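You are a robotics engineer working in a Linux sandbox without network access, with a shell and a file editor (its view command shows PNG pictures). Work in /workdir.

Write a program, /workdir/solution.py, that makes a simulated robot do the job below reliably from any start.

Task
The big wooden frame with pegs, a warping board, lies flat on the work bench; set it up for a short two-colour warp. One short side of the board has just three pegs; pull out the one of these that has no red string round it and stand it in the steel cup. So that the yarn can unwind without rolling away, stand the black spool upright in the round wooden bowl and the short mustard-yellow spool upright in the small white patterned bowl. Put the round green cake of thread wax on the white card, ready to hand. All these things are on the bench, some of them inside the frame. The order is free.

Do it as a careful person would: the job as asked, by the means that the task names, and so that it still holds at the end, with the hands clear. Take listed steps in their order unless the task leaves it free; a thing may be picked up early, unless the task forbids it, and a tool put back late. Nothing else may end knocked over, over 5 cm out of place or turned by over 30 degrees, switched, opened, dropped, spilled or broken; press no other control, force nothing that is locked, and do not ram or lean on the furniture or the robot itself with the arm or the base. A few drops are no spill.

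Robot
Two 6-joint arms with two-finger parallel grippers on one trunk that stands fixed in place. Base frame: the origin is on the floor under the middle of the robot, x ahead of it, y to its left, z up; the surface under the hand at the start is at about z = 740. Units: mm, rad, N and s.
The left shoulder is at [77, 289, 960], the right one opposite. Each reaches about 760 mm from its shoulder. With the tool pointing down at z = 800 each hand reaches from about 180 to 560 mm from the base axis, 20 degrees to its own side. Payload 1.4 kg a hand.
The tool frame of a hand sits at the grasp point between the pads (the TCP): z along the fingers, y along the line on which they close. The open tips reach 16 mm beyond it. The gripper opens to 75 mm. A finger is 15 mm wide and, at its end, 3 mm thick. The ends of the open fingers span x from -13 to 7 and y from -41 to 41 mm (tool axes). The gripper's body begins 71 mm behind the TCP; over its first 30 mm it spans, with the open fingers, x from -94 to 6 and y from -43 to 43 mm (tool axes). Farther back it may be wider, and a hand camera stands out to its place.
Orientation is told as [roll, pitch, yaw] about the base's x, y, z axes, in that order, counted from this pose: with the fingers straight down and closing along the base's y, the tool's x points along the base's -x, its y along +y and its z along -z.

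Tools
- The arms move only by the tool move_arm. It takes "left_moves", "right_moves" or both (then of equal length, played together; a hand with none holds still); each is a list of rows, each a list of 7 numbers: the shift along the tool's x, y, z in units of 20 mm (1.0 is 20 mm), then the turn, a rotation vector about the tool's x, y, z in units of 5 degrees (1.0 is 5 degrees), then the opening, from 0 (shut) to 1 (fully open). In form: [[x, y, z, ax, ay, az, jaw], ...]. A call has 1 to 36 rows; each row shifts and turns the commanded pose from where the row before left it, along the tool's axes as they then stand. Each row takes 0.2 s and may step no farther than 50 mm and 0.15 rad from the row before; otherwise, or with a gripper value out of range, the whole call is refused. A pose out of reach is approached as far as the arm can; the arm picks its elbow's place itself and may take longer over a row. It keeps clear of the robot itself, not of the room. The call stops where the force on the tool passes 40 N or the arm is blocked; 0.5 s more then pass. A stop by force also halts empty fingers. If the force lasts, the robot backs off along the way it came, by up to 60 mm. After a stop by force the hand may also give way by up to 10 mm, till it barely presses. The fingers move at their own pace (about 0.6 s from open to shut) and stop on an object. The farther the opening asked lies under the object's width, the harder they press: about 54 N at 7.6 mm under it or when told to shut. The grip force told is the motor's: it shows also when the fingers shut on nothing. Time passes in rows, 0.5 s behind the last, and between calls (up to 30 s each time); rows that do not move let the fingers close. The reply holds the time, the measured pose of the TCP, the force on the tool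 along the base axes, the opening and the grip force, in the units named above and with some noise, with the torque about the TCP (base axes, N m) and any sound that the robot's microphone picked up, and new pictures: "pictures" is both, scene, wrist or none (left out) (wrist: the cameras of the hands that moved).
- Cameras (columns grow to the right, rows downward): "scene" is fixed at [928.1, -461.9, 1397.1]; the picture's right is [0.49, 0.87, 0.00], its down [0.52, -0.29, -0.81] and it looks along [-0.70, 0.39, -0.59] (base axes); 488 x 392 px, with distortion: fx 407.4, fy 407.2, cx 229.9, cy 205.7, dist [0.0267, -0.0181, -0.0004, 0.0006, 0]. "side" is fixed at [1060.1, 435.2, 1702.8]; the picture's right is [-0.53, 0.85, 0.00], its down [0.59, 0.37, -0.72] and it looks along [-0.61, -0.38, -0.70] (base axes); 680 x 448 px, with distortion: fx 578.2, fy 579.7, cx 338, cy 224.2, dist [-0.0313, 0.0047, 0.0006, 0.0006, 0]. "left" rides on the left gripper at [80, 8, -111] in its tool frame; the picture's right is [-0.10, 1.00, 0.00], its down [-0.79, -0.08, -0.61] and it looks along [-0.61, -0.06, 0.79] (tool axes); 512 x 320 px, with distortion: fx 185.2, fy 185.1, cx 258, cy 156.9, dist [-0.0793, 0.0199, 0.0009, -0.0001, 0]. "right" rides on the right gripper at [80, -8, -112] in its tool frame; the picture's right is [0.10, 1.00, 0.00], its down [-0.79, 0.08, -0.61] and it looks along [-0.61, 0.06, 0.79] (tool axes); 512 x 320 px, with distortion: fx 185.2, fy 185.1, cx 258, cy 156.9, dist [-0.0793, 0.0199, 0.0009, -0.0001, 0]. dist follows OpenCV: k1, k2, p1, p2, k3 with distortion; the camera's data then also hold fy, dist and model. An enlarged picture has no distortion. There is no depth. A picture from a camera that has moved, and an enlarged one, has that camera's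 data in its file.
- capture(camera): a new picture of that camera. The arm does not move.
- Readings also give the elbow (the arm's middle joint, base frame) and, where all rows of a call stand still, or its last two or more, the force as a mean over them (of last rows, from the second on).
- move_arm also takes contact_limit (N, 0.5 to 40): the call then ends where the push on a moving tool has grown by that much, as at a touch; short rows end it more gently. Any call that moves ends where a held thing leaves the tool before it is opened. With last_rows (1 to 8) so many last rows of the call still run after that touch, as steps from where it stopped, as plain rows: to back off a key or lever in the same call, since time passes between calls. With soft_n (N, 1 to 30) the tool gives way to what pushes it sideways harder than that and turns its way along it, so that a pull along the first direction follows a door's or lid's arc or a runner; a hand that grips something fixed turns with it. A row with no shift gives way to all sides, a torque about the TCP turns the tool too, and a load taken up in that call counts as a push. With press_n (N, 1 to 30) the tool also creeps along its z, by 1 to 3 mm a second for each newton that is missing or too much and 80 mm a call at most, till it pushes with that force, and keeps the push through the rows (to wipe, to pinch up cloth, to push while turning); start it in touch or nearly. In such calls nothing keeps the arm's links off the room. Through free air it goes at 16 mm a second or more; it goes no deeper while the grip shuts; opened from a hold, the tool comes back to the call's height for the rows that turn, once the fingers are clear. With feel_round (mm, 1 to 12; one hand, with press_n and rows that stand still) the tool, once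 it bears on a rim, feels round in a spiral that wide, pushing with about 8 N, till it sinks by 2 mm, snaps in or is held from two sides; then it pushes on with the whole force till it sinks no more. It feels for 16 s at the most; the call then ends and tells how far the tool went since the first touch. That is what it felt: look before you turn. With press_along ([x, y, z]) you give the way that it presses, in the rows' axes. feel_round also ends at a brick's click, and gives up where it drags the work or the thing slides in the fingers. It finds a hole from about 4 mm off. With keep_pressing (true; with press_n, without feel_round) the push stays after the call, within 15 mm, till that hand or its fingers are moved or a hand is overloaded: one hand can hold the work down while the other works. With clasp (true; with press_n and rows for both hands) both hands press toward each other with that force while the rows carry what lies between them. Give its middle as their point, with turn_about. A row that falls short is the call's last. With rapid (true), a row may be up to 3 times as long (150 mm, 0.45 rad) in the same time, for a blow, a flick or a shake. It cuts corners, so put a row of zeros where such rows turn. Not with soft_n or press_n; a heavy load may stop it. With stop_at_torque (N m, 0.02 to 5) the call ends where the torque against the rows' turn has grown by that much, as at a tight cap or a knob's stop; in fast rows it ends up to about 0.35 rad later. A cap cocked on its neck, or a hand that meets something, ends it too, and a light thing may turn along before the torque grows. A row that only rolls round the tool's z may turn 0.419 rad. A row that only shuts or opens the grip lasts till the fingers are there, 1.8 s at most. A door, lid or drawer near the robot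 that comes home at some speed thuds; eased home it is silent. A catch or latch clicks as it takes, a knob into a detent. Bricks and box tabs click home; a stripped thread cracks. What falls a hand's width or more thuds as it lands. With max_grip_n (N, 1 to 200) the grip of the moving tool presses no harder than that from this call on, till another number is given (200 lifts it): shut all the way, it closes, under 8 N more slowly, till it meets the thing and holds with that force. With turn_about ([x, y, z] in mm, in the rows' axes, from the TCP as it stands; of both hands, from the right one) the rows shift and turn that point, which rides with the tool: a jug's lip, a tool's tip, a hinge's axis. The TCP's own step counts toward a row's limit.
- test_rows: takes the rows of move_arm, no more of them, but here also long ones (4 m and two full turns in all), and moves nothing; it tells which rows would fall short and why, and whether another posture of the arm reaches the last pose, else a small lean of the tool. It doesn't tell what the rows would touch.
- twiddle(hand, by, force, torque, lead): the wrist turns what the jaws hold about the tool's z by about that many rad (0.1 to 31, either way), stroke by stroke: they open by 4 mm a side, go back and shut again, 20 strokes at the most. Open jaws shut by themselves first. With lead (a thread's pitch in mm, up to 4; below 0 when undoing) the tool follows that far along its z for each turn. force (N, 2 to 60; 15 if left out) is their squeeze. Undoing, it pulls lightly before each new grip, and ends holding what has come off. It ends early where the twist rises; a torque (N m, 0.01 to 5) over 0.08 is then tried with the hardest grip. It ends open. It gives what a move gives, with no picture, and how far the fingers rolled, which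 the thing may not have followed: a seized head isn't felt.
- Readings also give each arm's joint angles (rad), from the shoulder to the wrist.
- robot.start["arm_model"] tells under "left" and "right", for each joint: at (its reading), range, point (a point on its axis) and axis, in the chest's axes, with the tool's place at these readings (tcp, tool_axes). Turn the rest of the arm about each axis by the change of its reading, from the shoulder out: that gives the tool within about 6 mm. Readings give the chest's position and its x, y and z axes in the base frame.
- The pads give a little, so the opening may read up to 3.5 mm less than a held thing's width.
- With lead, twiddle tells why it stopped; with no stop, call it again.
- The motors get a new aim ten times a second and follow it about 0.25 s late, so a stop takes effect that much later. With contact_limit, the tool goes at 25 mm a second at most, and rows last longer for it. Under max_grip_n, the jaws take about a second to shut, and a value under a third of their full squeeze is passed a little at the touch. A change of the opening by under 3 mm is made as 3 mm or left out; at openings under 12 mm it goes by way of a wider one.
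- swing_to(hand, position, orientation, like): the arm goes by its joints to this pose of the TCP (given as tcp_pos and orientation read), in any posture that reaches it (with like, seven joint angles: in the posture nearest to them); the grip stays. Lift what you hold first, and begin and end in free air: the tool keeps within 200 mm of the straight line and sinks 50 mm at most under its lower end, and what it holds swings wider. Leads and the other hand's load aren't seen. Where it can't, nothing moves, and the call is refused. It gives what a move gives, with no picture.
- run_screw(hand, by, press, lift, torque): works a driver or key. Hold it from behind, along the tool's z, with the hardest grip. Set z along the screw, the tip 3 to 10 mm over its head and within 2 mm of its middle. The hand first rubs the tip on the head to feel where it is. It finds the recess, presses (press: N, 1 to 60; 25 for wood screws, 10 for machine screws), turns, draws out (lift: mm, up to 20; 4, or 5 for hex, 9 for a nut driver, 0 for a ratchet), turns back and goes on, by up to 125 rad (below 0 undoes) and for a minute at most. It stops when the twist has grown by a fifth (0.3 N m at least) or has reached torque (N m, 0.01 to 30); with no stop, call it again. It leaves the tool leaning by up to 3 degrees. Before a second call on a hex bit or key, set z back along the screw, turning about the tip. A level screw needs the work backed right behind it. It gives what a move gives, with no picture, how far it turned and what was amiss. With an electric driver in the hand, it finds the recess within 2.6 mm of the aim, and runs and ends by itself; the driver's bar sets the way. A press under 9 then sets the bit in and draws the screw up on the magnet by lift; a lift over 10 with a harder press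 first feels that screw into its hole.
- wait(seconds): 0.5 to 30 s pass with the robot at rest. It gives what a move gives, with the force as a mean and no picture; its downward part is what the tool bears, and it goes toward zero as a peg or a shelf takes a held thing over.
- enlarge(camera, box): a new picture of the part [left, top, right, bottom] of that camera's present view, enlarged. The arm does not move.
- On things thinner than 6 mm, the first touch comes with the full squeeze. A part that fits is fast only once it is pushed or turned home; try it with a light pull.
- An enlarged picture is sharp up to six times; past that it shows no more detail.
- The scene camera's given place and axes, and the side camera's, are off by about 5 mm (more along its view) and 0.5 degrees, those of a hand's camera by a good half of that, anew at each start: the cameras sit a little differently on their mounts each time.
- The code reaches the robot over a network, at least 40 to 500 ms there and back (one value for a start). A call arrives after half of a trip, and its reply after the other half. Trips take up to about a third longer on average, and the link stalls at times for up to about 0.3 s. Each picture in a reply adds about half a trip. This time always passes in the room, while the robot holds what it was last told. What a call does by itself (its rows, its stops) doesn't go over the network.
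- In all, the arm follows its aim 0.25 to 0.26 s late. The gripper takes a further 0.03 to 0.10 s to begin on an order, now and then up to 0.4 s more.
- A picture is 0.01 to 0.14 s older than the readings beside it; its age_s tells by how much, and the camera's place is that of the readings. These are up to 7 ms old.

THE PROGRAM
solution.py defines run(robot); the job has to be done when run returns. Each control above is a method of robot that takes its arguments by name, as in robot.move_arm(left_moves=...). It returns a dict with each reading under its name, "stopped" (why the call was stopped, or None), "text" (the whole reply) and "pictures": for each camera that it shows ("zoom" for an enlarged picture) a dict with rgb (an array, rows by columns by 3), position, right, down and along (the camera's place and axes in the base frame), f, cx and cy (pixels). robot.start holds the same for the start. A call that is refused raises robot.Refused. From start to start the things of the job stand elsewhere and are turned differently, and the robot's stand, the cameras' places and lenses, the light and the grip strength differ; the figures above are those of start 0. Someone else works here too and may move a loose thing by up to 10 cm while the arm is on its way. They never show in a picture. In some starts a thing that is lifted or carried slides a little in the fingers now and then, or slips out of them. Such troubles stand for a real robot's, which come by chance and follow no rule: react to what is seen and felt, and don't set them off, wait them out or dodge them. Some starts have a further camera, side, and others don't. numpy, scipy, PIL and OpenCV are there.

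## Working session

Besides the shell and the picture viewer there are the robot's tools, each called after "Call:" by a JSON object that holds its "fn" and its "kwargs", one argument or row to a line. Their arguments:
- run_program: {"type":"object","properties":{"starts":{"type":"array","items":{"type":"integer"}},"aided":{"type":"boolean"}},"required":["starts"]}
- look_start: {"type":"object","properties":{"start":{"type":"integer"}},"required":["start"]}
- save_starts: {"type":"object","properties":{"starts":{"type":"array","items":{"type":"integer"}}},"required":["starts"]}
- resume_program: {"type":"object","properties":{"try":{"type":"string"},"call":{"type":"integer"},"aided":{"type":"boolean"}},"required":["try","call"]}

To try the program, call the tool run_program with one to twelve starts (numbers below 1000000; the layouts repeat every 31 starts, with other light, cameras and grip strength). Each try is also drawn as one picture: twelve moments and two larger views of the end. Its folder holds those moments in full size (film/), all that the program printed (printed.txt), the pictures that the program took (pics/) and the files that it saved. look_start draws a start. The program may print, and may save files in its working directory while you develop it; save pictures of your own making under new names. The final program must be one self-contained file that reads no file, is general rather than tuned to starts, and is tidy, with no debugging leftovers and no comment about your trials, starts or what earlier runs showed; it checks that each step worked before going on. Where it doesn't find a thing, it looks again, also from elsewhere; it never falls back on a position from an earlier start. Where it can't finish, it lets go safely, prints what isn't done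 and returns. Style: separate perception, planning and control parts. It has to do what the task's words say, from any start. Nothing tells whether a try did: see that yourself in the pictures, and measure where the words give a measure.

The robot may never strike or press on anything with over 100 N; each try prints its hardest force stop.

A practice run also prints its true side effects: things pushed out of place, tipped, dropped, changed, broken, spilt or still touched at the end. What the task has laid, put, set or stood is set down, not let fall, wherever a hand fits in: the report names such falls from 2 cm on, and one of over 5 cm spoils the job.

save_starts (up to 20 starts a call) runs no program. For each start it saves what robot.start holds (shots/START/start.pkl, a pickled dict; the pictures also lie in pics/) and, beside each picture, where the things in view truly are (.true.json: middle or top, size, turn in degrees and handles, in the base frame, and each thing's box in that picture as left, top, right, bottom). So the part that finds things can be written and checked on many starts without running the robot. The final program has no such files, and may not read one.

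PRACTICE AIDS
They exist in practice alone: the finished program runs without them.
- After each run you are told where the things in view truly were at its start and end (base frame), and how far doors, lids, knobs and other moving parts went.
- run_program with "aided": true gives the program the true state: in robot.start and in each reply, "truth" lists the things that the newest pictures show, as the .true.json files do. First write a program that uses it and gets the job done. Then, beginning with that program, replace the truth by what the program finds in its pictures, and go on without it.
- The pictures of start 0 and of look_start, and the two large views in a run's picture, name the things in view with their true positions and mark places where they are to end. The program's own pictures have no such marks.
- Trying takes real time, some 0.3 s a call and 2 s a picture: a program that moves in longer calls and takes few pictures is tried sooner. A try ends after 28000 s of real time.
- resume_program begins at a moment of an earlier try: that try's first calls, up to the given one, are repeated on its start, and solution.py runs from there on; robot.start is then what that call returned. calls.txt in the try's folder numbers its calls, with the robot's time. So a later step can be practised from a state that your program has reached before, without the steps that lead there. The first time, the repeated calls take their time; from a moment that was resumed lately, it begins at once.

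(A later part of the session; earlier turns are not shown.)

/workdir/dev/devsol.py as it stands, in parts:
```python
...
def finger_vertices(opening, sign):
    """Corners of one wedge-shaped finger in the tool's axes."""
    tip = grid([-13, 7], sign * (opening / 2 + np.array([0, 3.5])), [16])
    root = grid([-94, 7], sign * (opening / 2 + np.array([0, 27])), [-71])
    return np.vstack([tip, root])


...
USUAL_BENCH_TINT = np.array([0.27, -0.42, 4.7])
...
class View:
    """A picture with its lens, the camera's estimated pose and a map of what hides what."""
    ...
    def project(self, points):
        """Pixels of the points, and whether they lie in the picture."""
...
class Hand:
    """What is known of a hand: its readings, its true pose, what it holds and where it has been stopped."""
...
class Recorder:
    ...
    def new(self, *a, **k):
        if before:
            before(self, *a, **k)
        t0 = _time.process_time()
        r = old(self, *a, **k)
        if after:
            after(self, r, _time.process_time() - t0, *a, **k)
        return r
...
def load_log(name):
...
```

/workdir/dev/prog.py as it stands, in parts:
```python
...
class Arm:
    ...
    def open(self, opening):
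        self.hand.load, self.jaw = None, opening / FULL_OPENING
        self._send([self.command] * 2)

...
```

```bash
cd /workdir && cat parts/3_world.py
```

```text
# ======================================================================================
# Perception: where the hands and the things truly are
# ======================================================================================

class PoseError:
    """A Kalman filter that learns how a hand's true pose differs from its reading.

    Its state holds the joints' offsets, their sag, a fixed twist at the tool, another at the
    arm's base, and a remainder that fades as the arm moves on.
    """

    SPREAD = np.repeat([0.04, 0.008, 0.01, 3, 0.01, 14, 0.006, 1.5], [6, 3, 3, 3, 3, 3, 3, 3])
    FADING = np.repeat([0, 1 / 1.5], [21, 6])
    NOISE = slack(0.002, 0.5) ** 2

    def __init__(self, linkage):
        self.linkage = linkage
        self.state, self.covariance = np.zeros(len(self.SPREAD)), np.diag(self.SPREAD ** 2)
        self.angles = np.zeros(6)

    def _effects(self, readings):
        """For each entry of the state: the twist that it gives the tool, and the share of it that has not faded."""
        angles, points, joints = self.linkage.posture(readings)
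        sag = joints[..., 1:4, :] * length((points[..., 4:5, :] - points[..., 1:4, :]) * FLAT)[..., None] / 300
        tool, base, remainder = np.zeros((3,) + joints.shape) + np.eye(6)
        tool[..., :3, :3] = tool[..., 3:, 3:] = np.swapaxes(readings[..., :3, :3], -1, -2)
        base[..., :3, 3:] = np.cross(np.eye(3), readings[..., None, :3, 3] - self.linkage.base)
        kept = np.exp(-length(angles - self.angles)[..., None] * self.FADING)
        return np.swapaxes(np.concatenate([joints, sag, tool, base, remainder], -2), -1, -2), kept

    def _predict(self, reading):
        effects, kept = self._effects(reading)
        covariance = self.covariance * np.outer(kept, kept) + np.diag((1 - kept ** 2) * self.SPREAD ** 2)
        return effects, kept * self.state, covariance

    def twist(self, readings):
        effects, kept = self._effects(readings)
        return dot(effects, (kept * self.state)[..., None, :])

    def doubt(self, reading):
        """The covariance of the twist."""
        effects, _, covariance = self._predict(reading)
        return effects @ covariance @ effects.T + self.NOISE

    def true_pose(self, reading):
        return twisted(reading, self.twist(reading))

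    def reading_for(self, pose):
        reading = pose
        for _ in range(3):
            reading = twisted(pose, -self.twist(reading))
        return reading

    def learn(self, reading, pose, doubt_left):
        """Takes in the true pose as fitted to a picture, with doubt() as that fit's prior."""
        effects, state, covariance = self._predict(reading)
        doubt = self.doubt(reading)
        gain = covariance @ effects.T @ np.linalg.inv(doubt)
        self.state = state + gain @ (twist_between(reading, pose) - effects @ state)
        self.covariance = covariance - gain @ (doubt - doubt_left) @ gain.T
        self.angles = self.linkage.posture(reading).angles


class Hand:
    """What is known of a hand: its readings, its true pose, what it holds and where it has been stopped."""

    name = "arms"

    def __init__(self, start, side):
        self.side = side
        self.linkage = Linkage(start, side)
        self.error = PoseError(self.linkage)
        self.load = self.hold = None
        self.snags = []
        self.read(start)
        self.mount = inverse(self.reading) @ camera_pose(start["pictures"][side])

    def read(self, reply):
        self.reading = frame(tool_axes(*reply[self.side + "_orientation"]), reply[self.side + "_tcp_pos"])
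        self.opening = reply[self.side + "_width"]
        self.place()

    def place(self, pose=None):
        """Sets the true pose of the hand and of its load; by default it is worked out from the reading."""
        self.pose = self.error.true_pose(self.reading) if pose is None else pose
        if self.load:
            self.load.pose = self.pose @ self.hold

    def grips(self, thing):
        """Whether the shut fingers stand as far apart as the thing is wide."""
        return abs(self.opening - 2 * thing.shape.radius) < 6

    def take(self, thing):
        """Makes the thing the hand's load; the fingers have centred it between them."""
        hold = inverse(self.pose) @ thing.pose
        at_pads = to_world(hold, -hold[:3, 2] @ hold[:3, 3] * UP)
        self.load, self.hold = thing, shifted(hold, [0, -at_pads[1], 0])

    def pieces(self):
        fingers = [finger_vertices(self.opening, sign) for sign in (-1, 1)]
        return [to_world(self.pose, piece) for piece in fingers + [PALM_BOX]]

    def spheres(self):
        return np.vstack([placed(self.pose, HAND_SPHERES), self.linkage.spheres(self.reading)])


LOOSE_THINGS = ("white bowl", "cup", "black spool", "mustard spool", "wax", "wooden bowl", "card")
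BENCH_PLACES = grid(np.arange(170, 740, 8), np.arange(-560, 620, 8), [BENCH_Z])
HEADINGS = spin(np.outer(np.arange(12) * np.pi / 6, UP))
FARTHEST_SHIFT = 140
STRING_REDNESS = 0.5
SURE_SUPPORT, DOUBTFUL_SUPPORT, FAIR_SIGHT = 0.55, 0.4, 0.3
CARD_SUPPORT = 0.82  # Many light patches look a little like a card.


def peaks(scores, places, apart, count):
    """Indices of the best scores whose places lie that far apart."""
    scores, found = scores.copy(), []
    for _ in range(count):
        found.append(np.argmax(scores))
        scores[length(places - places[found[-1]]) < apart] = -np.inf
    return found


def fixed_camera_slack(view):
    return slack(0.007, [4, 4, 12], view.pose[:3, :3])


class World:
    """The frame, the things and the hands, kept up to date from pictures."""

    def __init__(self, start):
        self.hands = {side: Hand(start, side) for side in SIDES}
        self.cameras = {name: camera_pose(picture) for name, picture in start["pictures"].items()
                        if name not in SIDES}
        self.tints, self.first_views = {}, []
        self.board = None
        self.pegs, self.doubtful_pegs = [], []
        self.things = {}
        self.sought = list(LOOSE_THINGS)
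        self.in_sight, self.fallen = set(), set()
        self.in_progress = False

    def landmarks(self):
        return [self.board] + self.pegs if self.board else []

    def solids(self):
        return self.landmarks() + list(self.things.values())

    def resting(self):
        """The things that no hand holds."""
        return [thing for thing in self.things.values() if all(thing is not h.load for h in self.hands.values())]

    def at_goal(self, name):
        """Whether the thing stands in or on its goal, as far as is known, and has not just fallen there."""
        thing, goal = self.things.get(name), self.things.get(GOALS[name])
        if not goal or thing not in self.resting() or name in self.fallen:
            return False
        lean, aside = (0.55, 30) if name == "peg" else (0.15, 20)
        return angle_from_up(thing.axis) < lean and length(thing.foot - goal.floor) < aside

    def bare_places(self, model):
        """Places on the bench with room for the thing if it rests there as its model does at the origin."""
        reach = model.shape.radius + 18
        places = BENCH_PLACES[(BENCH_PLACES[:, :2] % 32 < 8).all(1)]
        spine = places[:, None] + FLAT * to_world(model.pose, np.linspace(0, model.shape.height * UP, 6))
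        points = np.hstack([spine + aside for aside in np.vstack([ring(reach, 0, 16), ring(reach / 2, 0, 8)])])
        sights = plain = 0
        for view in self.first_views:
            pixels, seen = view.visible(points)
            sights, plain = sights + seen, plain + seen * view.sample(view.likeness("bench"), pixels)
        bare = ((sights > 0).mean(1) > 0.6) & ((plain < 0.4 * sights).mean(1) < 0.07)
        for solid in self.landmarks() + self.resting():
            bare &= (solid.name == model.name) | (solid.distance(spine + 30 * UP).min(1) > reach)
        return places[bare]

    def view(self, camera, picture, enlarged=False):
        hand = self.hands.get(camera)
        view = View(picture, hand.pose @ hand.mount if hand else self.cameras[camera],
                    self.tints.get(camera, USUAL_BENCH_TINT))
        view.camera, view.hand = camera, hand
        self.map_solids([view])
        if not enlarged:
            view.balance()
            self.tints.setdefault(camera, view.bench_tint)
        return view

    def map_solids(self, views):
        pieces = [(solid.name, ConvexHull(piece)) for solid in [*self.solids(), *self.hands.values()]
                  for piece in solid.pieces()]
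        for view in views:
            view.map_solids(pieces, np.vstack([h.spheres() for h in self.hands.values() if h is not view.hand]))

    def survey(self, views):
        """Builds the world from a view of every camera; tells whether the frame was found."""
        fixed = [view for view in views if not view.hand]
        self.board = self._find_frame(fixed)
        if not self.board:
            return False
        self.update(fixed)
        self.find_pegs(self.update(views))
        free = {thing: 4 * thing.freedom for thing in self.things.values()}
        free.update({view: fixed_camera_slack(view) for view in fixed})
        refine(fixed, self.solids(), free, (6, 5, 4, 3, 2))
        self.cameras, self.first_views = {view.camera: view.pose for view in fixed}, fixed
        self.things = {}
        self.update(views)
        return True

    def find_pegs(self, views):
        """Takes the three holes that look most like having a peg; if in doubt, the others may have one too."""
        pegs = [Body("fixed peg", self.board.peg_pose(hole)) for hole in range(len(PEG_HOLES))]
        supports = np.array([evidence(views, peg)[1] for peg in pegs])
        order = np.argsort(-supports)
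        self.pegs = [pegs[hole] for hole in sorted(order[:3])]
        self.doubtful_pegs = [pegs[hole] for hole in order[3:] if supports[order[2]] < supports[order[3]] + 0.15]
        self.map_solids(views)

    def single_out_idle_peg(self, close_ups):
        """Given close-ups of each peg: if just two of them show a string, makes the third a loose thing."""
        bare = [peg for peg, views in zip(self.pegs, close_ups)
                if all((string_redness(view, peg) or 0) < STRING_REDNESS for view in views)]
        if len(bare) == 1:
            self.pegs.remove(bare[0])
            self.things["peg"] = Body("peg", bare[0].pose, IN_HOLE)
            self.sought.append("peg")
        return len(bare) == 1

    @staticmethod
    def tell_ends_apart(spool, close_up):
        """Given a close-up of a lying spool from above: makes the end with the tube its top."""
        fitted = Body(spool.name, spool.pose)
        refine([close_up], [fitted], {fitted: slack([0.02, 0.02, 0.1], [5, 5, 2])}, (16, 10, 6, 4, 3))
        if tube_prominence(close_up, fitted.end_for_end()) > tube_prominence(close_up, fitted):
            spool.pose = spool.end_for_end().pose

    def lose_load(self, hand):
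        self.fallen.add(hand.load.name)
        del self.things[hand.load.name]
        hand.load = None

    def _find_frame(self, views):
        """Fits the frame, and the cameras to it, from each of the places where its colour stands out most."""
        board = Board(shifted(FRAME_AT_REST, [360, -150, 0]))
        twists = grid([0], [0], np.arange(-0.28, 0.29, 0.035), np.arange(-156, 157, 12), np.arange(-204, 205, 12), [0])
        moves = twisted(np.eye(4), twists, board.pivot)
        scores = sum(frame_contrast(view, board, moves) for view in views)
        fits = []
        for pose in moves[peaks(scores, twists * [0, 0, 400, 1, 1, 0], 20, 24)] @ board.pose:
            board.pose = pose
            for view in views:
                view.pose = self.cameras[view.camera]
            free = {view: fixed_camera_slack(view) for view in views}
            refine(views, [board], {board: slack([0, 0, 0.03], [12, 12, 0]), **free}, (8, 7, 6, 5, 4, 3, 2))
            support = np.mean([edge_support(view, board)[1] for view in views])
            fits.append((support, [item.pose for item in (board, *views)]))
        support, poses = max(fits, key=lambda fit: fit[0])
        for item, pose in zip((board, *views), poses):
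            item.pose = pose
        return board if support > DOUBTFUL_SUPPORT else None

    def follow_frame(self, views):
        """Fits the frame anew to pictures of the fixed cameras, in case it has shifted."""
        before = self.board.pose
        refine(views, [self.board], {self.board: slack([0.001, 0.001, 0.01], [5, 5, 1])}, (6, 4, 3, 2))
        for peg in self.pegs:
            peg.pose = self.board.pose @ inverse(before) @ peg.pose

    def update(self, views):
        """Takes in pictures of one moment: places the hands, then follows or finds the things.

        Returns the views whose cameras could be placed.
        """
        views = [view for view in views if not view.hand or self._register(view)]
        self.in_sight = set()
        self.map_solids(views)
        if views:
            for name in self.sought:
                self._follow(name, views)
            self._fit_together(views)
        return views

    def fit_load(self, hand, views):
        """Finds how the load lies in the fingers now, where it may have slid or swung."""
        load, (_, closing, _, pads) = hand.load, hand.pose[:3].T
        about_pads = slack([0.01, 0.045, 0.01], [3, 1, 3], hand.pose[:3, :3])
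        about_pads[3:] += np.cross(about_pads[:3].T, load.pivot - pads).T
        fits = []
        for swing, slide in grid([0, -0.13, 0.13], [0, 10]):
            trial = Body(load.name, twisted(load.pose, np.append(swing * closing, -slide * UP), pads))
            refine(views, [trial], {trial: about_pads}, (8, 5, 3, 2))
            fits.append((evidence(views, trial)[1] - 0.5 * abs(swing) - 0.005 * slide, trial.pose))
        support, pose = max(fits, key=lambda fit: fit[0])
        if support > DOUBTFUL_SUPPORT:
            load.pose, hand.hold = pose, inverse(hand.pose) @ pose
        return support

    def _register(self, view):
        """Fits a hand camera's pose to the frame and the things; tells whether they bear it out."""
        hand, marks = view.hand, self.landmarks() + self.resting()
        doubt = hand.error.doubt(hand.reading)
        view.pivot = hand.pose[:3, 3]

        def fit(pose, prior, reaches):
            view.pose = pose
            refine([view], marks, {view: prior}, reaches)
            shares, supports = np.array([edge_support(view, mark) for mark in marks]).T
            shares[0] *= 8
            jump = twist_between(hand.pose, view.pose @ inverse(hand.mount))
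            surprise = np.clip(np.sqrt(jump @ np.linalg.solve(doubt, jump)) - 2, 0, 8)
            return shares @ supports / (shares.sum() + 0.3) - 0.035 * surprise, view.pose

        first = view.pose
        support, pose = fit(first, np.linalg.cholesky(doubt), (7, 5, 3))
        if support < SURE_SUPPORT or np.trace(doubt[:3, :3]) > 0.04 ** 2:
            turns = np.radians(grid(*[np.arange(-9, 9.1, 1.5)] * 3))
            moves = twisted(np.eye(4), np.hstack([turns, 0 * turns]), view.pivot)
            view.pose = first
            scores = frame_contrast(view, self.board, moves) - dot(turns, turns)
            fits = [fit(inverse(moves[i]) @ first, slack(0.03, 6), (8, 6, 4, 3)) for i in peaks(scores, turns, 0.06, 6)]
            support, pose = max(fits + [(support, pose)], key=lambda result: result[0])
        if support < DOUBTFUL_SUPPORT:
            view.pose = first
            return False
        view.pose = pose
        hand.place(pose @ inverse(hand.mount))
        view.pivot = hand.pose[:3, 3]
        return True

    def _follow(self, name, views):
        """Keeps a thing where it was unless the pictures speak against that; with a fixed camera, searches for it."""
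        known = self.things.get(name)
        if known:
            if known not in self.resting():
                return
            settled = Body(name, known.pose)
            refine(views, [settled], {settled: 5 * known.freedom}, (6, 4))
            sights, support = evidence(views, settled)
            if support > SURE_SUPPORT and sights > FAIR_SIGHT:
                known.pose = settled.pose
                self.in_sight.add(name)
            if support > SURE_SUPPORT or sights < FAIR_SIGHT:
                return
        if all(view.hand for view in views):
            return
        found, best = self._search(name, views)
        if found and (not known or best > support + 0.15):
            self.things[name] = found
            self.in_sight.add(name)
        elif known and support < DOUBTFUL_SUPPORT / 2 and sights > 2 * FAIR_SIGHT:
            del self.things[name]
        else:
            return
        self.map_solids(views)

    def _ways_to_rest(self, name):
        """Yields models of the thing at the origin, each with the places where it may rest like that."""
        shape, known, goal = SHAPES[name], self.things.get(name), self.things.get(GOALS.get(name))
        places = BENCH_PLACES[self.board.distance(BENCH_PLACES + 40 * UP) > 0.5 * shape.radius]
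        if known:
            places = places[length((places - known.middle) * FLAT) < FARTHEST_SHIFT]
        if name == "card":
            sparse = places[(places[:, :2] % 16 < 8).all(1)]
            yield from ((Body(name, frame(turn), LYING), sparse) for turn in HEADINGS[:6])
        elif name != "peg" or self.in_progress:
            yield Body(name, np.eye(4)), places
        if self.in_progress and shape.tall:
            yield from ((Body(name, frame(turn) @ lying_pose(shape), LYING), places) for turn in HEADINGS[:6])
        if self.in_progress and name.endswith("spool") and goal:
            floor = goal.floor + grid(*[np.arange(-24, 25, 8)] * 2, [0])
            for lean, turns in ((0, HEADINGS[:1]), (0.2, HEADINGS), (0.4, HEADINGS)):
                yield from ((Body(name, frame(turn @ spin([lean, 0, 0])), LEANING), floor) for turn in turns)

    def _colour_matches(self, name, views):
        """The resting poses at which the thing's colour stands out most."""
        trials = []
        for model, places in self._ways_to_rest(name):
            shares, contrasts = np.array([colour_support(view, model, places) for view in views]).swapaxes(0, 1)
            weights = shares ** 2 * [weight_of(view, places) for view in views]
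            scores = dot(weights.T, contrasts.T) / (weights.sum(0) + FAIR_SIGHT)
            trials += [(scores[i], Body(name, shifted(model.pose, places[i]), model.freedom))
                       for i in peaks(scores, places, 40, 3)]
        matches = []
        for _, body in sorted(trials, key=lambda trial: -trial[0]):
            if sum(length(match.middle - body.middle) < 40 for match in matches) < 4:
                matches.append(body)
        return matches[:12]

    def _peg_stands(self):
        """The idle peg in each of the free holes, upright in the cup, and leaning on the cup's rim."""
        stands = [Body("peg", pose, IN_HOLE) for pose in map(self.board.peg_pose, range(len(PEG_HOLES)))
                  if all(length(pose[:3, 3] - peg.foot) > 20 for peg in self.pegs)]
        if "cup" in self.things:
            floor = self.things["cup"].floor
            poses = [frame(origin=floor + aside) for aside in [0 * UP, *ring(12, 0, 6)]]
            poses += [frame(spin(heading * UP), floor) @ frame(spin([0.37, 0, 0]), [0, 21, 3])
                      for heading in np.arange(24) * np.pi / 12]
            stands += [Body("peg", pose, LEANING) for pose in poses]
        return stands

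    def _search(self, name, views):
        """The resting pose that the pictures bear out best, and how well they do."""
        found, best = None, CARD_SUPPORT if name == "card" else SURE_SUPPORT
        for body in (self._peg_stands() if name == "peg" else []) + self._colour_matches(name, views):
            for reaches in ((8, 6, 4), (4, 3)):
                refine(views, [body], {body: 8 * body.freedom}, reaches)
            sights, support = evidence(views, body)
            if sights > FAIR_SIGHT and support > best and not self._explained_otherwise(views, body, support):
                found, best = body, support
        return found, best

    def _explained_otherwise(self, views, body, support):
        """Whether what looks like the body is another thing, or a look-alike that lay there from the start."""
        for other in self.resting():
            names = {body.name, other.name}
            if len(names) == 2 and "card" not in names and names not in map(set, GOALS.items()):
                if length((body.middle - other.middle) * FLAT) < 0.7 * (body.shape.radius + other.shape.radius):
                    if evidence(views, other)[1] > support:
                        return True
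        return not body.upright and evidence(self.first_views, body)[1] > support - 0.15

    def _fit_together(self, views):
        """Fits the hand cameras and the things jointly, and learns the hands' errors from that."""
        things = [thing for thing in self.resting() if evidence(views, thing)[1] > DOUBTFUL_SUPPORT]
        free = {thing: 1.5 * thing.freedom for thing in things}
        free.update({view: np.linalg.cholesky(view.hand.error.doubt(view.hand.reading))
                     for view in views if view.hand})
        left = refine(views, self.landmarks() + things, free, (4, 3, 2)) if free else {}
        for view in views:
            if view.hand:
                view.hand.error.learn(view.hand.reading, view.pose @ inverse(view.hand.mount), left[view])
                view.hand.place()
```

```bash
cd /workdir && python - <<'E'
from PIL import Image, ImageDraw
d='runs/035_start3003/pics/'
names=['294','303','311','314','318','325']
W,H=512,320
sheet=Image.new('RGB',(W*3,H*2))
for i,n in enumerate(names):
    im=Image.open(d+n+'_left.png').convert('RGB')
    ImageDraw.Draw(im).text((4,4),n,fill=(255,255,0))
    sheet.paste(im,((i%3)*W,(i//3)*H))
sheet.save('dev/s3003b.png')
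E
```

```text
(no output)
```

View /workdir/dev/s3003b.png

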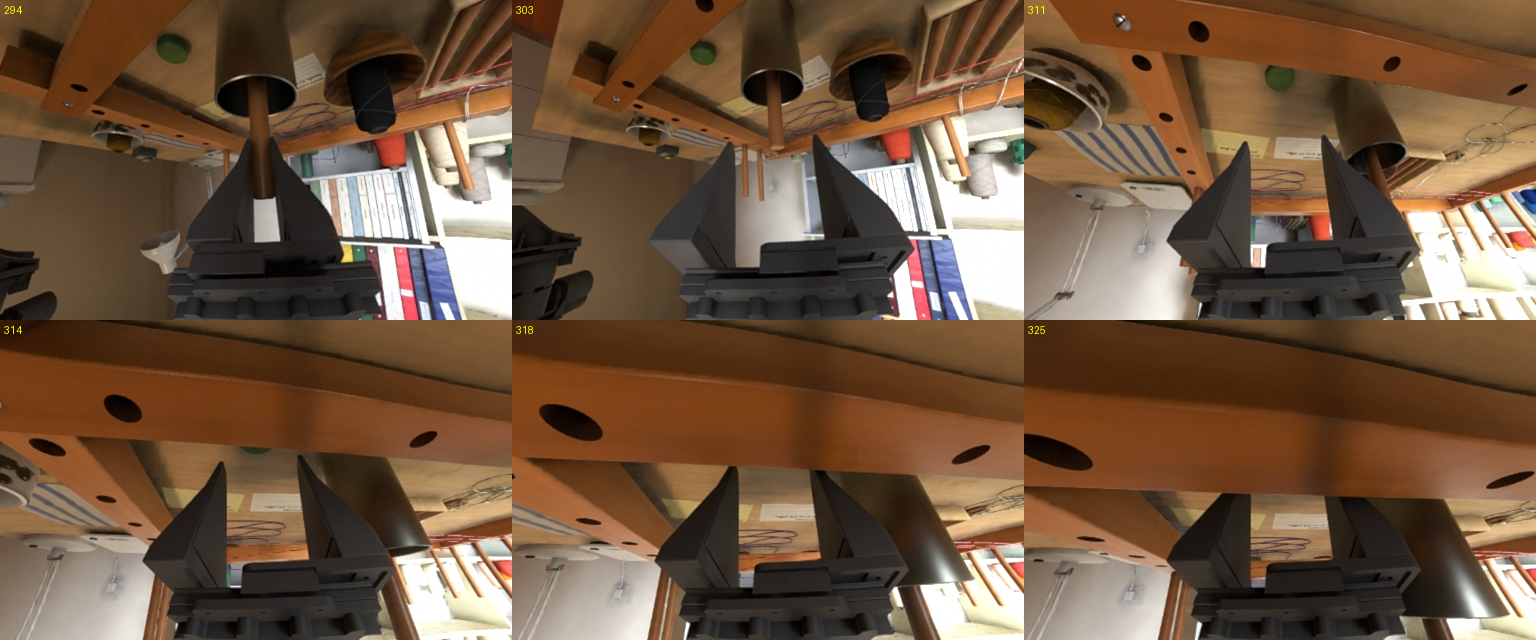

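```bash
cd /workdir && cat dev/build.sh && cat dev/hooks.py && sh dev/build.sh dev && grep -n "^NOSIDE\|^LAY\|^DROP" solution.py
```

```text
cat /workdir/parts/[0-9]_*.py > /workdir/dev/prog.py
if [ "$1" = final ]; then cp /workdir/dev/prog.py /workdir/solution.py
else python - <<'P'
h=open('/workdir/dev/hooks.py').read().replace("exec(open('/workdir/dev/traces.py').read())",open('/workdir/dev/traces.py').read())
open('/workdir/dev/devsol.py','w').write(open('/workdir/dev/prog.py').read()+h)
P
[ "$1" = dev ] && cp /workdir/dev/devsol.py /workdir/solution.py
fi
true


# ---------------------------------------------------------------- development hooks (not in the final program)
import pickle as _pickle, time as _time, traceback as _tb
np.set_printoptions(precision=1, suppress=True, linewidth=220)
_NM = {'idle peg': 'peg', 'steel cup': 'cup', 'patterned bowl': 'white bowl', 'wax cake': 'wax', 'warp card': 'card'}
_TRUTH, _STATE = {}, {'call': 0, 't': 0}


def _take_truth(reply):
    for t in reply.get('truth', []) or []:
        if 'centre' in t and 'size' in t:
            n = t['name']
            if n == 'idle peg' and t['centre'][1] > 600:
                continue
            if n == 'yarn spool':
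                n = 'black spool' if max(t['size']) > 95 else 'mustard spool'
            _TRUTH[_NM.get(n, n)] = dict(t, call=_STATE['call'])


class Recorder:
    def __init__(self, robot):
        self._robot, self.start, self.Refused, self.log = robot, robot.start, robot.Refused, [('start', {}, robot.start)]
        _take_truth(robot.start)
        if NOSIDE:
            self.start = dict(robot.start, pictures={c: p for c, p in robot.start['pictures'].items() if c != 'side'})

    def __getattr__(self, name):
        def call(**kw):
            reply = getattr(self._robot, name)(**kw)
            _STATE['call'] += 1
            _STATE['t'] = reply.get('time_s', _STATE['t'])
            self.log.append((name, kw, reply))
            _take_truth(reply)
            if reply.get('stopped'):
                note('STOPPED', reply['stopped'])
            return reply
        return call


def note(*a):
    if not _STATE.get('quiet'):
        print('[%d %.0fs]' % (_STATE['call'], _STATE['t']), *a, file=_STATE.get('out'), flush=True)


def _desc(p):
    return '%s h%d t%d' % (p[:3, 3].round(1), np.degrees(np.arctan2(-p[0, 1], p[1, 1])), np.degrees(angle_from_up(-p[:3, 2])))


def _errors(world, only=None):
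    """Errors beyond 3 mm, less the common offset of the world."""
    out, fresh = [], {n: _TRUTH[n] for n in world.things if n in _TRUTH and _STATE['call'] - _TRUTH[n]['call'] < 4}
    if fresh and not hasattr(world, '_off') and world.pegs and 'peg' in _TRUTH:
        world._off = Body('peg', world.board.peg_pose(1)).middle - _TRUTH['peg']['centre']
    for n, t in fresh.items():
        b = world.things[n]
        e, tilt = b.middle - t['centre'] - getattr(world, '_off', 0), np.degrees(angle_from_up(b.axis))
        if only == n or (not only and (length(e) > 4.5 or abs(tilt - t.get('tilt', 0)) > 4)):
            out.append('%s %s tilt %d/%d' % (n[:5], e, tilt, t.get('tilt', 0)))
    return ' '.join(out)


def _wrap(cls, name, after=None, before=None):
    old = getattr(cls, name)

    def new(self, *a, **k):
        if before:
            before(self, *a, **k)
        t0 = _time.process_time()
        r = old(self, *a, **k)
        if after:
            after(self, r, _time.process_time() - t0, *a, **k)
        return r
    setattr(cls, name, new)


exec(open('/workdir/dev/traces.py').read())
_plain_run = run


def load_log(name):
    import glob
    from PIL import Image
    folder = '/workdir/runs/' + name
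    log = _pickle.load(open(folder + '/log.pkl', 'rb'))
    files = {}
    for f in sorted(glob.glob(folder + '/pics/*.png')):
        files.setdefault(f.rsplit('_', 1)[1][:-4], []).append(f)
    for _, _, reply in log:
        for camera, picture in reply.get('pictures', {}).items():
            picture['rgb'] = np.array(Image.open(files[camera].pop(0)).convert('RGB'))
    return log


class Replay:
    """Plays a recorded try up to a call, then hands over to the live robot (if any)."""
    def __init__(self, name, upto=None, live=None):
        self.log, self.live, self.at = load_log(name), live, 0
        self.upto = upto or len(self.log) - 1
        self.start, self.replay = self.log[0][2], live is None
        self.Refused = live.Refused if live else type('Refused', (Exception,), {})

    def __getattr__(self, name):
        def call(**kw):
            if self.at >= self.upto:
                if not self.live:
                    raise SystemExit('replay over')
                return getattr(self.live, name)(**kw)
            self.at += 1
            n, k, reply = self.log[self.at]
            if n != name or k.get('camera') != kw.get('camera'):
                raise SystemExit('replay differs at %d: %s %s, recorded %s %s' % (self.at, name, kw.get('camera'), n, k.get('camera')))
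            _STATE['quiet'] = bool(self.live) and self.at < self.upto
            return reply
        return call


RESUME = None
NOSIDE = False
_print = print
def print(*a, **k):
    if 'file' not in k and _STATE.get('out'):
        note(*a)
    _print(*a, **k)


def run(robot):
    if RESUME and getattr(robot, 'replay', False) is not True:
        _STATE['quiet'] = True
        robot = Replay(*RESUME, live=robot)
    rec = Recorder(robot)
    if getattr(robot, 'replay', False) is not True:
        _STATE['out'] = open('trace.txt', 'w')
    try:
        _plain_run(rec)
    except SystemExit as e:
        print(e)
    except Exception:
        print(_tb.format_exc())
    finally:
        print(_STATE.get('summary'))
        if getattr(robot, 'replay', False) is not True:
            strip = lambda r: dict(r, pictures={c: {k: v for k, v in p.items() if k != 'rgb'} for c, p in r.get('pictures', {}).items()})
            _pickle.dump([(n, k, strip(r)) for n, k, r in rec.log], open('log.pkl', 'wb'))
1921:LAY = ()
1976:DROP = ()
1991:DROPAT = ()
2043:NOSIDE = False
```

Call:
{"fn": "run_program", "kwargs": {
  "starts": [3003],
  "aided": true
}}

```text
start 3003: the program ran to its end; ended at 321 s after 259 calls; force stops 0; side effects: none; picture: runs/036_start3003/film.png
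truly, at the start (base frame, mm): idle peg middle [430.0, -144.0, 863.0], turned -90.0 degrees; steel cup top [410.0, 100.0, 744.0], turned -90.0 degrees; yarn spool middle [420.0, 260.0, 797.0], turned -90.0 degrees; wooden bowl top [550.0, 190.0, 747.0], turned -90.0 degrees; yarn spool middle [334.0, -346.0, 779.0], turned 85.0 degrees; patterned bowl top [438.0, -285.0, 744.0], turned 176.0 degrees; wax cake middle [470.0, 0.0, 748.0], turned -90.0 degrees; warp card middle [560.0, 70.0, 740.0], turned -86.0 degrees; steel cup middle [410.0, 100.0, 798.0], turned -90.0 degrees; wooden bowl middle [550.0, 190.0, 770.0], turned -90.0 degrees; patterned bowl middle [438.0, -285.0, 768.0], turned 176.0 degrees; warping board middle [565.0, 295.0, 776.0], turned -90.0 degrees; spare peg middle [615.0, 293.0, 753.0], turned -90.0 degrees; zero key middle [612.0, -501.0, 775.0], slid to -0.0 (shut 0.0, open 4.0); end counter middle [600.0, -520.0, 757.0], turned -90.0 degrees; old warp slip middle [565.0, -75.0, 740.0], its own corners [[533.0, -9.0, 740.0], [522.0, -135.0, 740.0], [597.0, -142.0, 740.0], [608.0, -15.0, 740.0]], 100% lying open
truly, at the end (base frame, mm): idle peg middle [414.0, 96.0, 832.0], turned -67.0 degrees; steel cup top [410.0, 100.0, 744.0], turned -90.0 degrees; yarn spool middle [551.0, 187.0, 803.0], turned -98.0 degrees; wooden bowl top [550.0, 190.0, 747.0], turned -90.0 degrees; yarn spool middle [441.0, -284.0, 783.0], turned 122.0 degrees; patterned bowl top [438.0, -285.0, 744.0], turned 176.0 degrees; wax cake middle [559.0, 68.0, 749.0], turned -100.0 degrees; warp card middle [560.0, 70.0, 740.0], turned -86.0 degrees; patterned bowl middle [438.0, -285.0, 768.0], turned 176.0 degrees; start ring middle [528.0, 437.0, 743.0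], turned -90.0 degrees; idle peg middle [362.0, 743.0, 840.0], turned -90.0 degrees; warping board middle [565.0, 295.0, 776.0], turned -90.0 degrees; steel cup middle [410.0, 100.0, 798.0], turned -90.0 degrees; idle peg middle [431.0, 743.0, 841.0], turned -90.0 degrees; zero key middle [612.0, -501.0, 775.0], slid to -0.0 (shut 0.0, open 4.0); end counter middle [600.0, -520.0, 757.0], turned -90.0 degrees
truly, parts that move: zero key slides from 0 (shut) to 4 (open) mm: -0 at the start, -0 to -0 on the way, -0 at the end; count key slides from 0 (shut) to 4 (open) mm: -0 at the start, -0 to -0 on the way, -0 at the end; tool drawer slides from 0 (shut) to 300 (open) mm: 0 at the start, 0 to 0 on the way, 0 at the end
Setback: the wax is not where it was.
Setback: the fingers missed the wax.
Setback: the fingers missed the wax.
Setback: the fingers missed the wax.
undone [] cpu 50 calls 259 wax [-1. -2.] t0 bla [ 1. -3.] t0 mus [3. 1.] t1 peg [ 4. -4.] t0
```

```bash
cd /workdir && cat dev/traces.py | head -90; ls -d runs/036*; head -90 runs/036*/trace.txt | cut -c1-230
```

```text
def _after_update(w, r, dt, views):
    note('look', ','.join(v.camera for v in views), 'UNUSED' if len(r) < len(views) else '', 'cpu %.1f' % dt, 'MISSING %s' % [n for n in w.sought if n not in w.things] if len(w.things) < len(w.sought) else '', 'sight', ','.join(n[:3] for n in sorted(w.in_sight)), '|', _errors(w))
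_wrap(World, 'update', _after_update)
_wrap(World, 'fit_load', lambda w, r, dt, hand, views: note('load support %.2f' % r, 'hold', hand.hold[:3, 3], 'tilt %.1f' % np.degrees(angle_from_up(hand.load.axis)), 'open', hand.opening, _errors(w, hand.load.name)))
_wrap(Arm, 'settle', lambda a, r, dt, pose, *x, **k: note('settle', _desc(pose), 'off', twist_between(pose, a.hand.pose)[3:], np.degrees(twist_between(pose, a.hand.pose)[:3]), 'lag', twist_between(a.command, a.hand.reading)[3:]))
_wrap(Arm, 'travel', lambda a, r, dt, way: note('travel', a.hand.side, _desc(way[-1]), 'off', twist_between(way[-1], a.hand.pose)[3:]))
_wrap(Arm, 'close', lambda a, r, dt, *x: note('closed', a.hand.opening))
_wrap(Arm, 'work_loose', lambda a, r, dt, *x: note('pulled'), lambda a: note('pull'))
_wrap(Arm, 'lower', lambda a, r, dt, pose: note('lowered', 'touch' if r else '', a.hand.load.foot if a.hand.load else '', 'off', twist_between(pose, a.hand.pose)[3:], np.degrees(twist_between(pose, a.hand.pose)[:3]), 'lag', twist_between(a.command, a.hand.reading)[3:]))
_wrap(World, 'follow_frame', lambda w, r, dt, *x: note('frame moved', twist_between(_STATE['frame'], w.board.pose) * [57, 57, 57, 1, 1, 1]), lambda w, *x: _STATE.update(frame=w.board.pose))
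_wrap(World, 'find_pegs', lambda w, r, dt, views: note('pegs', not w.doubtful_pegs, np.array([evidence(views, Body('fixed peg', w.board.peg_pose(h)))[1] for h in range(7)]) * 10))
_wrap(World, 'single_out_idle_peg', before=lambda w, cu: note('redness', [[None if string_redness(v, p) is None else round(float(string_redness(v, p)), 2) for v in vs] for p, vs in zip(w.pegs, cu)]))
_wrap(Job, 'transfer', before=lambda j, *a: note('==== transfer', a))
_wrap(Job, 'run', after=lambda j, r, dt: _STATE.update(summary='undone %s cpu %.0f calls %d ' % (j.undone(), dt, _STATE['call']) + ' '.join('%s %s t%s' % (n[:3], (np.array(_TRUTH[n]['centre']) - _TRUTH[g]['centre'])[:2], _TRUTH[n].get('tilt')) for n, g in GOALS.items() if n in _TRUTH and g in _TRUTH)))


LAY = ()
def _lay(job, name, rng):
    """Test only: the arm lays the thing down somewhere near, and the program forgets that."""
    w, P = job.world, job.planner
    thing = w.things[name]; was, freedom = thing.pose, thing.freedom
    grasps = P.grasps(thing); places = w.bare_places(Body(name, lying_pose(thing.shape)))
    places = places[length((places - thing.foot) * FLAT) < (110 if name != 'peg' else 260)]
    for _ in range(40 if len(places) else 0):
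        seat = Seat(frame(spin(rng.uniform(0, 6.3) * UP), places[rng.integers(len(places))]) @ lying_pose(thing.shape), 0, LYING)
        if name == 'wax':
            for _ in range(5000):
                a = rng.uniform(0, 6.3); p = thing.foot + rng.uniform(30, 100) * np.array([np.cos(a), np.sin(a), 0])
                pts = p + np.vstack([ring(18.6, h, 24) for h in (5, 16)])
                if 9 < min(o.distance(pts).min() for o in (w.board, w.things['cup'])) < 18 and length(p - w.things['cup'].foot) > 40: break
            seat = Seat(frame(origin=p), 0, STANDING)
            thing.pose = seat.pose; tilts = [np.degrees(np.arctan2(-g.hold[0, 2], -g.hold[2, 2])) for g in P.grasps(thing)]; thing.pose = was
            note('LAY tilts', np.round(tilts))
            if not tilts or max(tilts) > 1: continue
        g = P.best_grasp(thing, grasps, seat)
        if g and g.cost < (9 if name == 'wax' else 6): break
    else:
        return note('LAY: no plan', name)
    arm = job.arms[g.hand.side]; hand = arm.hand
    job.pick(arm, name, g.hold)
    stance = P.place_stance(hand, thing, hand.hold, seat)
    if stance is None:
        return note('LAY: no stance', name)
    job.go(arm, stance.far); job.eyes.look(hand.side); arm.settle(stance.near, 3); job.eyes.look(hand.side)
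    arm.step(shifted(stance.final, HOVER * UP)); job.set_down(arm, stance, seat); job.rise(arm)
    job.eyes.look(hand.side); job.eyes.close_ups([hand.side], thing.middle, 75)
    job.park(arm); job.eyes.look(*w.cameras); job.eyes.close_ups(w.cameras, thing.middle, 75)
    note('LAID', name, 'axis', seat.pose[:3, 2] * 10, 'at', seat.pose[:3, 3], _TRUTH.get(name))
    _STATE.setdefault('laid', []).append((name, _STATE['call'], seat.pose))
    _pickle.dump(_STATE['laid'], open('laid.pkl', 'wb'))
    thing.pose, thing.freedom = was, freedom


def _after_pegs(job, r, dt):
    rng = np.random.default_rng(int(abs(job.robot.start['left_tcp_pos'][0]) * 10))
    if LAY and not _STATE.get('laying'):
        _STATE['laying'] = True
        for n in ('black spool', 'mustard spool'):
            job.eyes.close_ups(job.world.cameras, job.world.things[n].middle, 75)
        for n in LAY:
            job.persist(_lay, job, n, rng, attempts=1)
        if 'stop' in MODE:
            raise SystemExit('laid')
MODE = ''
_wrap(Job, 'tell_pegs_apart', _after_pegs)
_wrap(World, 'lose_load', before=lambda w, hand: note('LOST', hand.load.name, _desc(hand.pose)))
_old_tube = tube_prominence
def tube_prominence(view, spool):
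    r = _old_tube(view, spool); note('tube %.2f' % r, spool.axis * 10); return r


DROP = ()
def _drop(job, arm, goal_name):
    """Test only: the fingers open on the way, once for each of the named things."""
    hand = arm.hand; name = hand.load.name
    if name in DROP and name not in _STATE.setdefault('dropped', []):
        _STATE['dropped'].append(name)
        stance = job.planner.place_stance(hand, hand.load, hand.hold, job.world.things[goal_name].seat)
        rng = np.random.default_rng(int(abs(job.robot.start['left_tcp_pos'][0]) * 10) + len(name))
        way = sampled([hand.pose, *job.planner.route(hand, stance.far)], 6)
        arm.travel(way[1:rng.integers(3, len(way))])
        job.world.lose_load(hand); arm.open(FULL_OPENING); job.robot.wait(seconds=1)
        raise Setback('DROPPED ' + name)
_wrap(Job, 'place', before=_drop)


DROPAT = ()
def _drop_at(job, arm, stance, seat):
    """Test only: the fingers open just over the goal, once for each of the named things."""
    hand = arm.hand; name = hand.load.name
runs/036_start3003
[0 0s] look scene,side  cpu 2.1  sight bla,car,cup,mus,wax,whi,woo | white [-8.3 -2.7  0. ] tilt 0/0 cup [-6.9 -3.2 -0.5] tilt 0/0 black [-5.9 -4.2 -0.5] tilt 0/0 musta [-9.  -2.5 -0.5] tilt 0/0 wax [-7.5 -3.5  0. ] tilt 0/0 woode
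[0 0s] look scene,right,left,side  cpu 1.2  sight bla,car,cup,mus,wax,whi,woo | white [-8.3 -2.7  0. ] tilt 0/0 cup [-6.6 -3.4 -0.5] tilt 0/0 black [-5.9 -4.1 -0.5] tilt 0/0 musta [-8.8 -2.3 -0.5] tilt 0/0 wax [-7.3 -3.5  0. ] til
[0 0s] pegs True [1.4 8.3 1.3 1.1 9.3 8.3 1. ]
[0 0s] look scene,right,left,side  cpu 3.6  sight bla,car,cup,mus,wax,whi,woo | 
[6 0s] redness [[0.07, 0.04], [1.23, 1.05], [1.26, 0.03]]
[6 0s] ==== transfer ('wax',)
[8 15s] travel right [ 250. -410.  985.] h0 t0 off [ 3.  -1.  -0.6]
[9 18s] travel left [432.2   9.2 885. ] h-22 t19 off [-0.7  3.7  3.5]
[10 18s] look left  cpu 0.2  sight car,cup,peg,wax,whi,woo | 
[12 22s] settle [447.2   3.  800.6] h-22 t20 off [-1.  -0.  -3.3] [ 0.4  0.  -0.2] lag [ 1.2 -0.4  3.9]
[13 22s] look left  cpu 0.2  sight  | wax [ 53.8 -12.3   0.5] tilt 0/0
[15 22s] look left,scene,side  cpu 0.6  sight bla,car,cup,mus,peg,wax,whi,woo | 
[15 22s] Setback: the wax is not where it was.
[21 27s] look left,right,scene,side  cpu 0.7  sight bla,car,cup,mus,peg,wax,whi,woo | 
[21 27s] ==== transfer ('wax',)
[23 34s] travel left [403.8  13.8 885. ] h-37 t5 off [2.1 2.5 4.3]
[24 34s] look left  cpu 0.2  sight car,cup,mus,wax,whi,woo | 
[25 37s] settle [406.6  11.1 803.4] h-37 t4 off [-0.9 -0.8  1.4] [ 0.   0.4 -0. ] lag [1.1 1.8 5.6]
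[26 37s] look left  cpu 0.2  sight cup,mus,wax | 
[28 38s] look left  cpu 0.2  sight mus,wax | 
[31 42s] lowered   off [-1.1  1.2  0.6] [ 0.4  0.3 -0.2] lag [0.4 0.8 5.1]
[32 42s] look left  cpu 0.2  sight wax | 
[33 46s] closed 0.0
[33 46s] Setback: the fingers missed the wax.
[40 52s] look left,right,scene,side  cpu 0.6  sight bla,car,cup,mus,peg,wax,whi,woo | 
[40 52s] ==== transfer ('wax',)
[42 58s] travel left [405.6  15.5 885. ] h-37 t4 off [-2.  -0.1 -7.4]
[43 58s] look left  cpu 0.2  sight car,cup,mus,wax,woo | 
[45 61s] settle [408.4  13.  803.4] h-37 t4 off [-0.9  0.9 -2.1] [0.3 0.  0. ] lag [-1.3 -1.6  5.2]
[46 61s] look left  cpu 0.2  sight cup,mus,wax | 
[48 63s] look left  cpu 0.2  sight mus,wax | 
[51 67s] lowered   off [-0.2  0.3  0.5] [-0.2 -0.   0.1] lag [ 0.8 -2.1  4.4]
[52 67s] look left  cpu 0.1  sight wax | 
[53 70s] closed 0.0
[53 70s] Setback: the fingers missed the wax.
[60 77s] look left,right,scene,side  cpu 0.6  sight bla,car,cup,mus,peg,wax,whi,woo | 
[60 77s] ==== transfer ('wax',)
[62 82s] travel left [407.   17.4 885. ] h-37 t5 off [-2.   0.3 -8.1]
[63 82s] look left  cpu 0.2  sight car,cup,mus,wax,woo | 
[65 86s] settle [410.3  14.6 803.4] h-37 t4 off [ 0.2  1.1 -0.2] [-0.2 -0.2  0.1] lag [ 0.5 -0.5  6.1]
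[66 86s] look left  cpu 0.2  sight cup,mus,wax | 
[68 88s] look left  cpu 0.2  sight wax | 
[71 91s] lowered   off [-0.7  0.6 -0.1] [-0.1 -0.  -0. ] lag [1.3 0.4 4.6]
[72 91s] look left  cpu 0.2  sight wax | 
[73 95s] closed 0.0
[73 95s] Setback: the fingers missed the wax.
[80 102s] look left,right,scene,side  cpu 0.6  sight bla,car,cup,mus,peg,wax,whi,woo | 
[80 102s] ==== transfer ('wax',)
[82 107s] travel left [409.3  20.6 885. ] h-37 t5 off [-0.2  1.7 -7.1]
[83 107s] look left  cpu 0.2  sight car,cup,mus,wax,woo | 
[86 112s] settle [412.7  18.  803.4] h-37 t4 off [-1.2  0.2 -1.8] [-0.1  0.1 -0.1] lag [-1.9  1.7  2. ]
[87 112s] look left  cpu 0.2  sight cup,mus,wax | 
[89 114s] look left  cpu 0.2  sight cup,wax | 
[93 118s] lowered   off [0.4 0.7 0.8] [ 0.3 -0.   0.1] lag [ 1.9 -1.1  6.6]
[94 118s] look left  cpu 0.2  sight wax | 
[95 121s] closed 33.5
[97 126s] travel left [514.3 106.6 870. ] h-44 t15 off [-2.5  1.8 -7.7]
[98 126s] look left  cpu 0.2  sight cup,mus,peg,woo | 
[100 126s] look left,scene,side  cpu 0.4  sight bla,car,cup,mus,peg,whi,woo | 
[102 126s] load support 0.96 hold [-0.5  2.9 17.8] tilt 9.0 open 33.5 wax [ 0.3 -0.7  1.1] tilt 8/10
[104 131s] settle [546.8  68.4 795.9] h-44 t17 off [ 0.2 -0.5  0.1] [-0.   0.  -0.3] lag [1.5 3.3 4.6]
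[105 131s] look left  cpu 0.1  sight  | 
[107 131s] look left,scene,side  cpu 0.4  sight bla,car,cup,mus,peg,whi,woo | 
[109 131s] load support 0.96 hold [-0.3  3.5 17.5] tilt 11.0 open 33.5 wax [ 0.1 -0.5  1.8] tilt 10/13
[111 134s] look left  cpu 0.1  sight  | 
[113 134s] look left,scene,side  cpu 0.4  sight bla,car,cup,mus,peg,whi,woo | 
[120 141s] lowered touch [554.1  64.9 742.4] off [ 1.2 -0.9 28.3] [-0.4 -0.2 -0.1] lag [ 1.5 -0.6 11.9]
[123 146s] look left  cpu 0.2  sight car,peg,wax | 
[123 146s] ==== transfer ('black spool',)
[125 152s] travel left [373.8 261.9 895.8] h-7 t25 off [ 0.8 -0.5 -1.3]
[126 152s] look left  cpu 0.2  sight bla,cup,wax,woo | 
[129 156s] settle [392.8 259.7 855.1] h-7 t25 off [ 2.  -0.4  0.4] [ 0.1 -0.1 -0. ] lag [-0.3  2.1 -0. ]
[130 156s] look left  cpu 0.2  sight bla,cup,wax | 
[132 158s] look left  cpu 0.2  sight bla,cup,wax | 
[136 162s] lowered   off [-1.5  0.2  0.2] [ 0.1  0.4 -0.1] lag [0.7 1.8 3.4]
[137 162s] look left  cpu 0.2  sight bla | 
[138 165s] closed 46.0
[140 169s] travel left [492.7 198.5 899.8] h-15 t24 off [-0.6  4.1 -0.2]
[141 169s] look left  cpu 0.2  sight car,cup,wax,woo | 
[143 169s] load support 0.75 hold [28.8  1.5 73.2] tilt 1.8 open 46.0 black [ 1.5 -2.2  0.2] tilt 1/2
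[144 172s] settle [537.8 185.6 901.3] h-15 t26 off [-0.9  0.6  0.1] [ 0.1  0.3 -0.5] lag [-1.5  4.7 -0.2]
[145 172s] look left  cpu 0.2  sight car,wax,woo | 
[147 172s] load support 0.76 hold [28.2  1.8 73.8] tilt 0.3 open 46.0 black [ 2.5 -1.3 -0.1] tilt 0/3
[149 175s] look left  cpu 0.1  sight car,wax,woo | 
[156 182s] lowered touch [545.  185.2 746.8] off [-0.9  0.1 29.8] [ 0.2 -0.  -0.1] lag [-1.8  2.4  9. ]
[159 186s] look left  cpu 0.2  sight bla,car,wax,woo | 
[159 186s] ==== transfer ('mustard spool',)
[161 193s] travel left [250. 400. 985.] h0 t0 off [ 2.3  0.2 -2.1]
[162 196s] travel right [ 293.5 -324.2  885. ] h-37 t24 off [-1.   0.7  1.6]
[163 196s] look right  cpu 0.1  sight mus,whi | 
```

```bash
cd /workdir && export OMP_NUM_THREADS=1 && cat > dev/t_tips.py <<'E'
import sys,glob,json
sys.path.insert(0,'dev')
from devsol import *
from PIL import Image, ImageDraw
log=load_log('036_start3003')
st=log[0][2]
hand=Hand(st,'left')
tiles=[]
last=None
for i,(n,k,r) in enumerate(log):
    if 'left_width' in r: last=r
    if i in (32,52,72,94,98,105):
        p=r['pictures']['left']
        v=View(p,hand.mount,USUAL_BENCH_TINT)
        im=Image.fromarray(p['rgb']).crop((176,80,336,200)).resize((640,480),Image.BICUBIC)
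        d=ImageDraw.Draw(im)
        for s in (-1,1):
            pts=finger_vertices(last['left_width'],s)[:4]
            px,_=v.project(pts)
            for q in px:
                x,y=(q[0]+0.5-176)*4,(q[1]+0.5-80)*4
                d.ellipse((x-2,y-2,x+2,y+2),fill=(255,255,0))
        d.text((4,4),str(i)+' '+str(last['left_width']),fill=(255,255,0))
        tiles.append(im)
sheet=Image.new('RGB',(1920,960))
for i,t in enumerate(tiles): sheet.paste(t,((i%3)*640,(i//3)*480))
sheet.save('dev/tips.png')
E
python dev/t_tips.py
```

```text
(no output)
```

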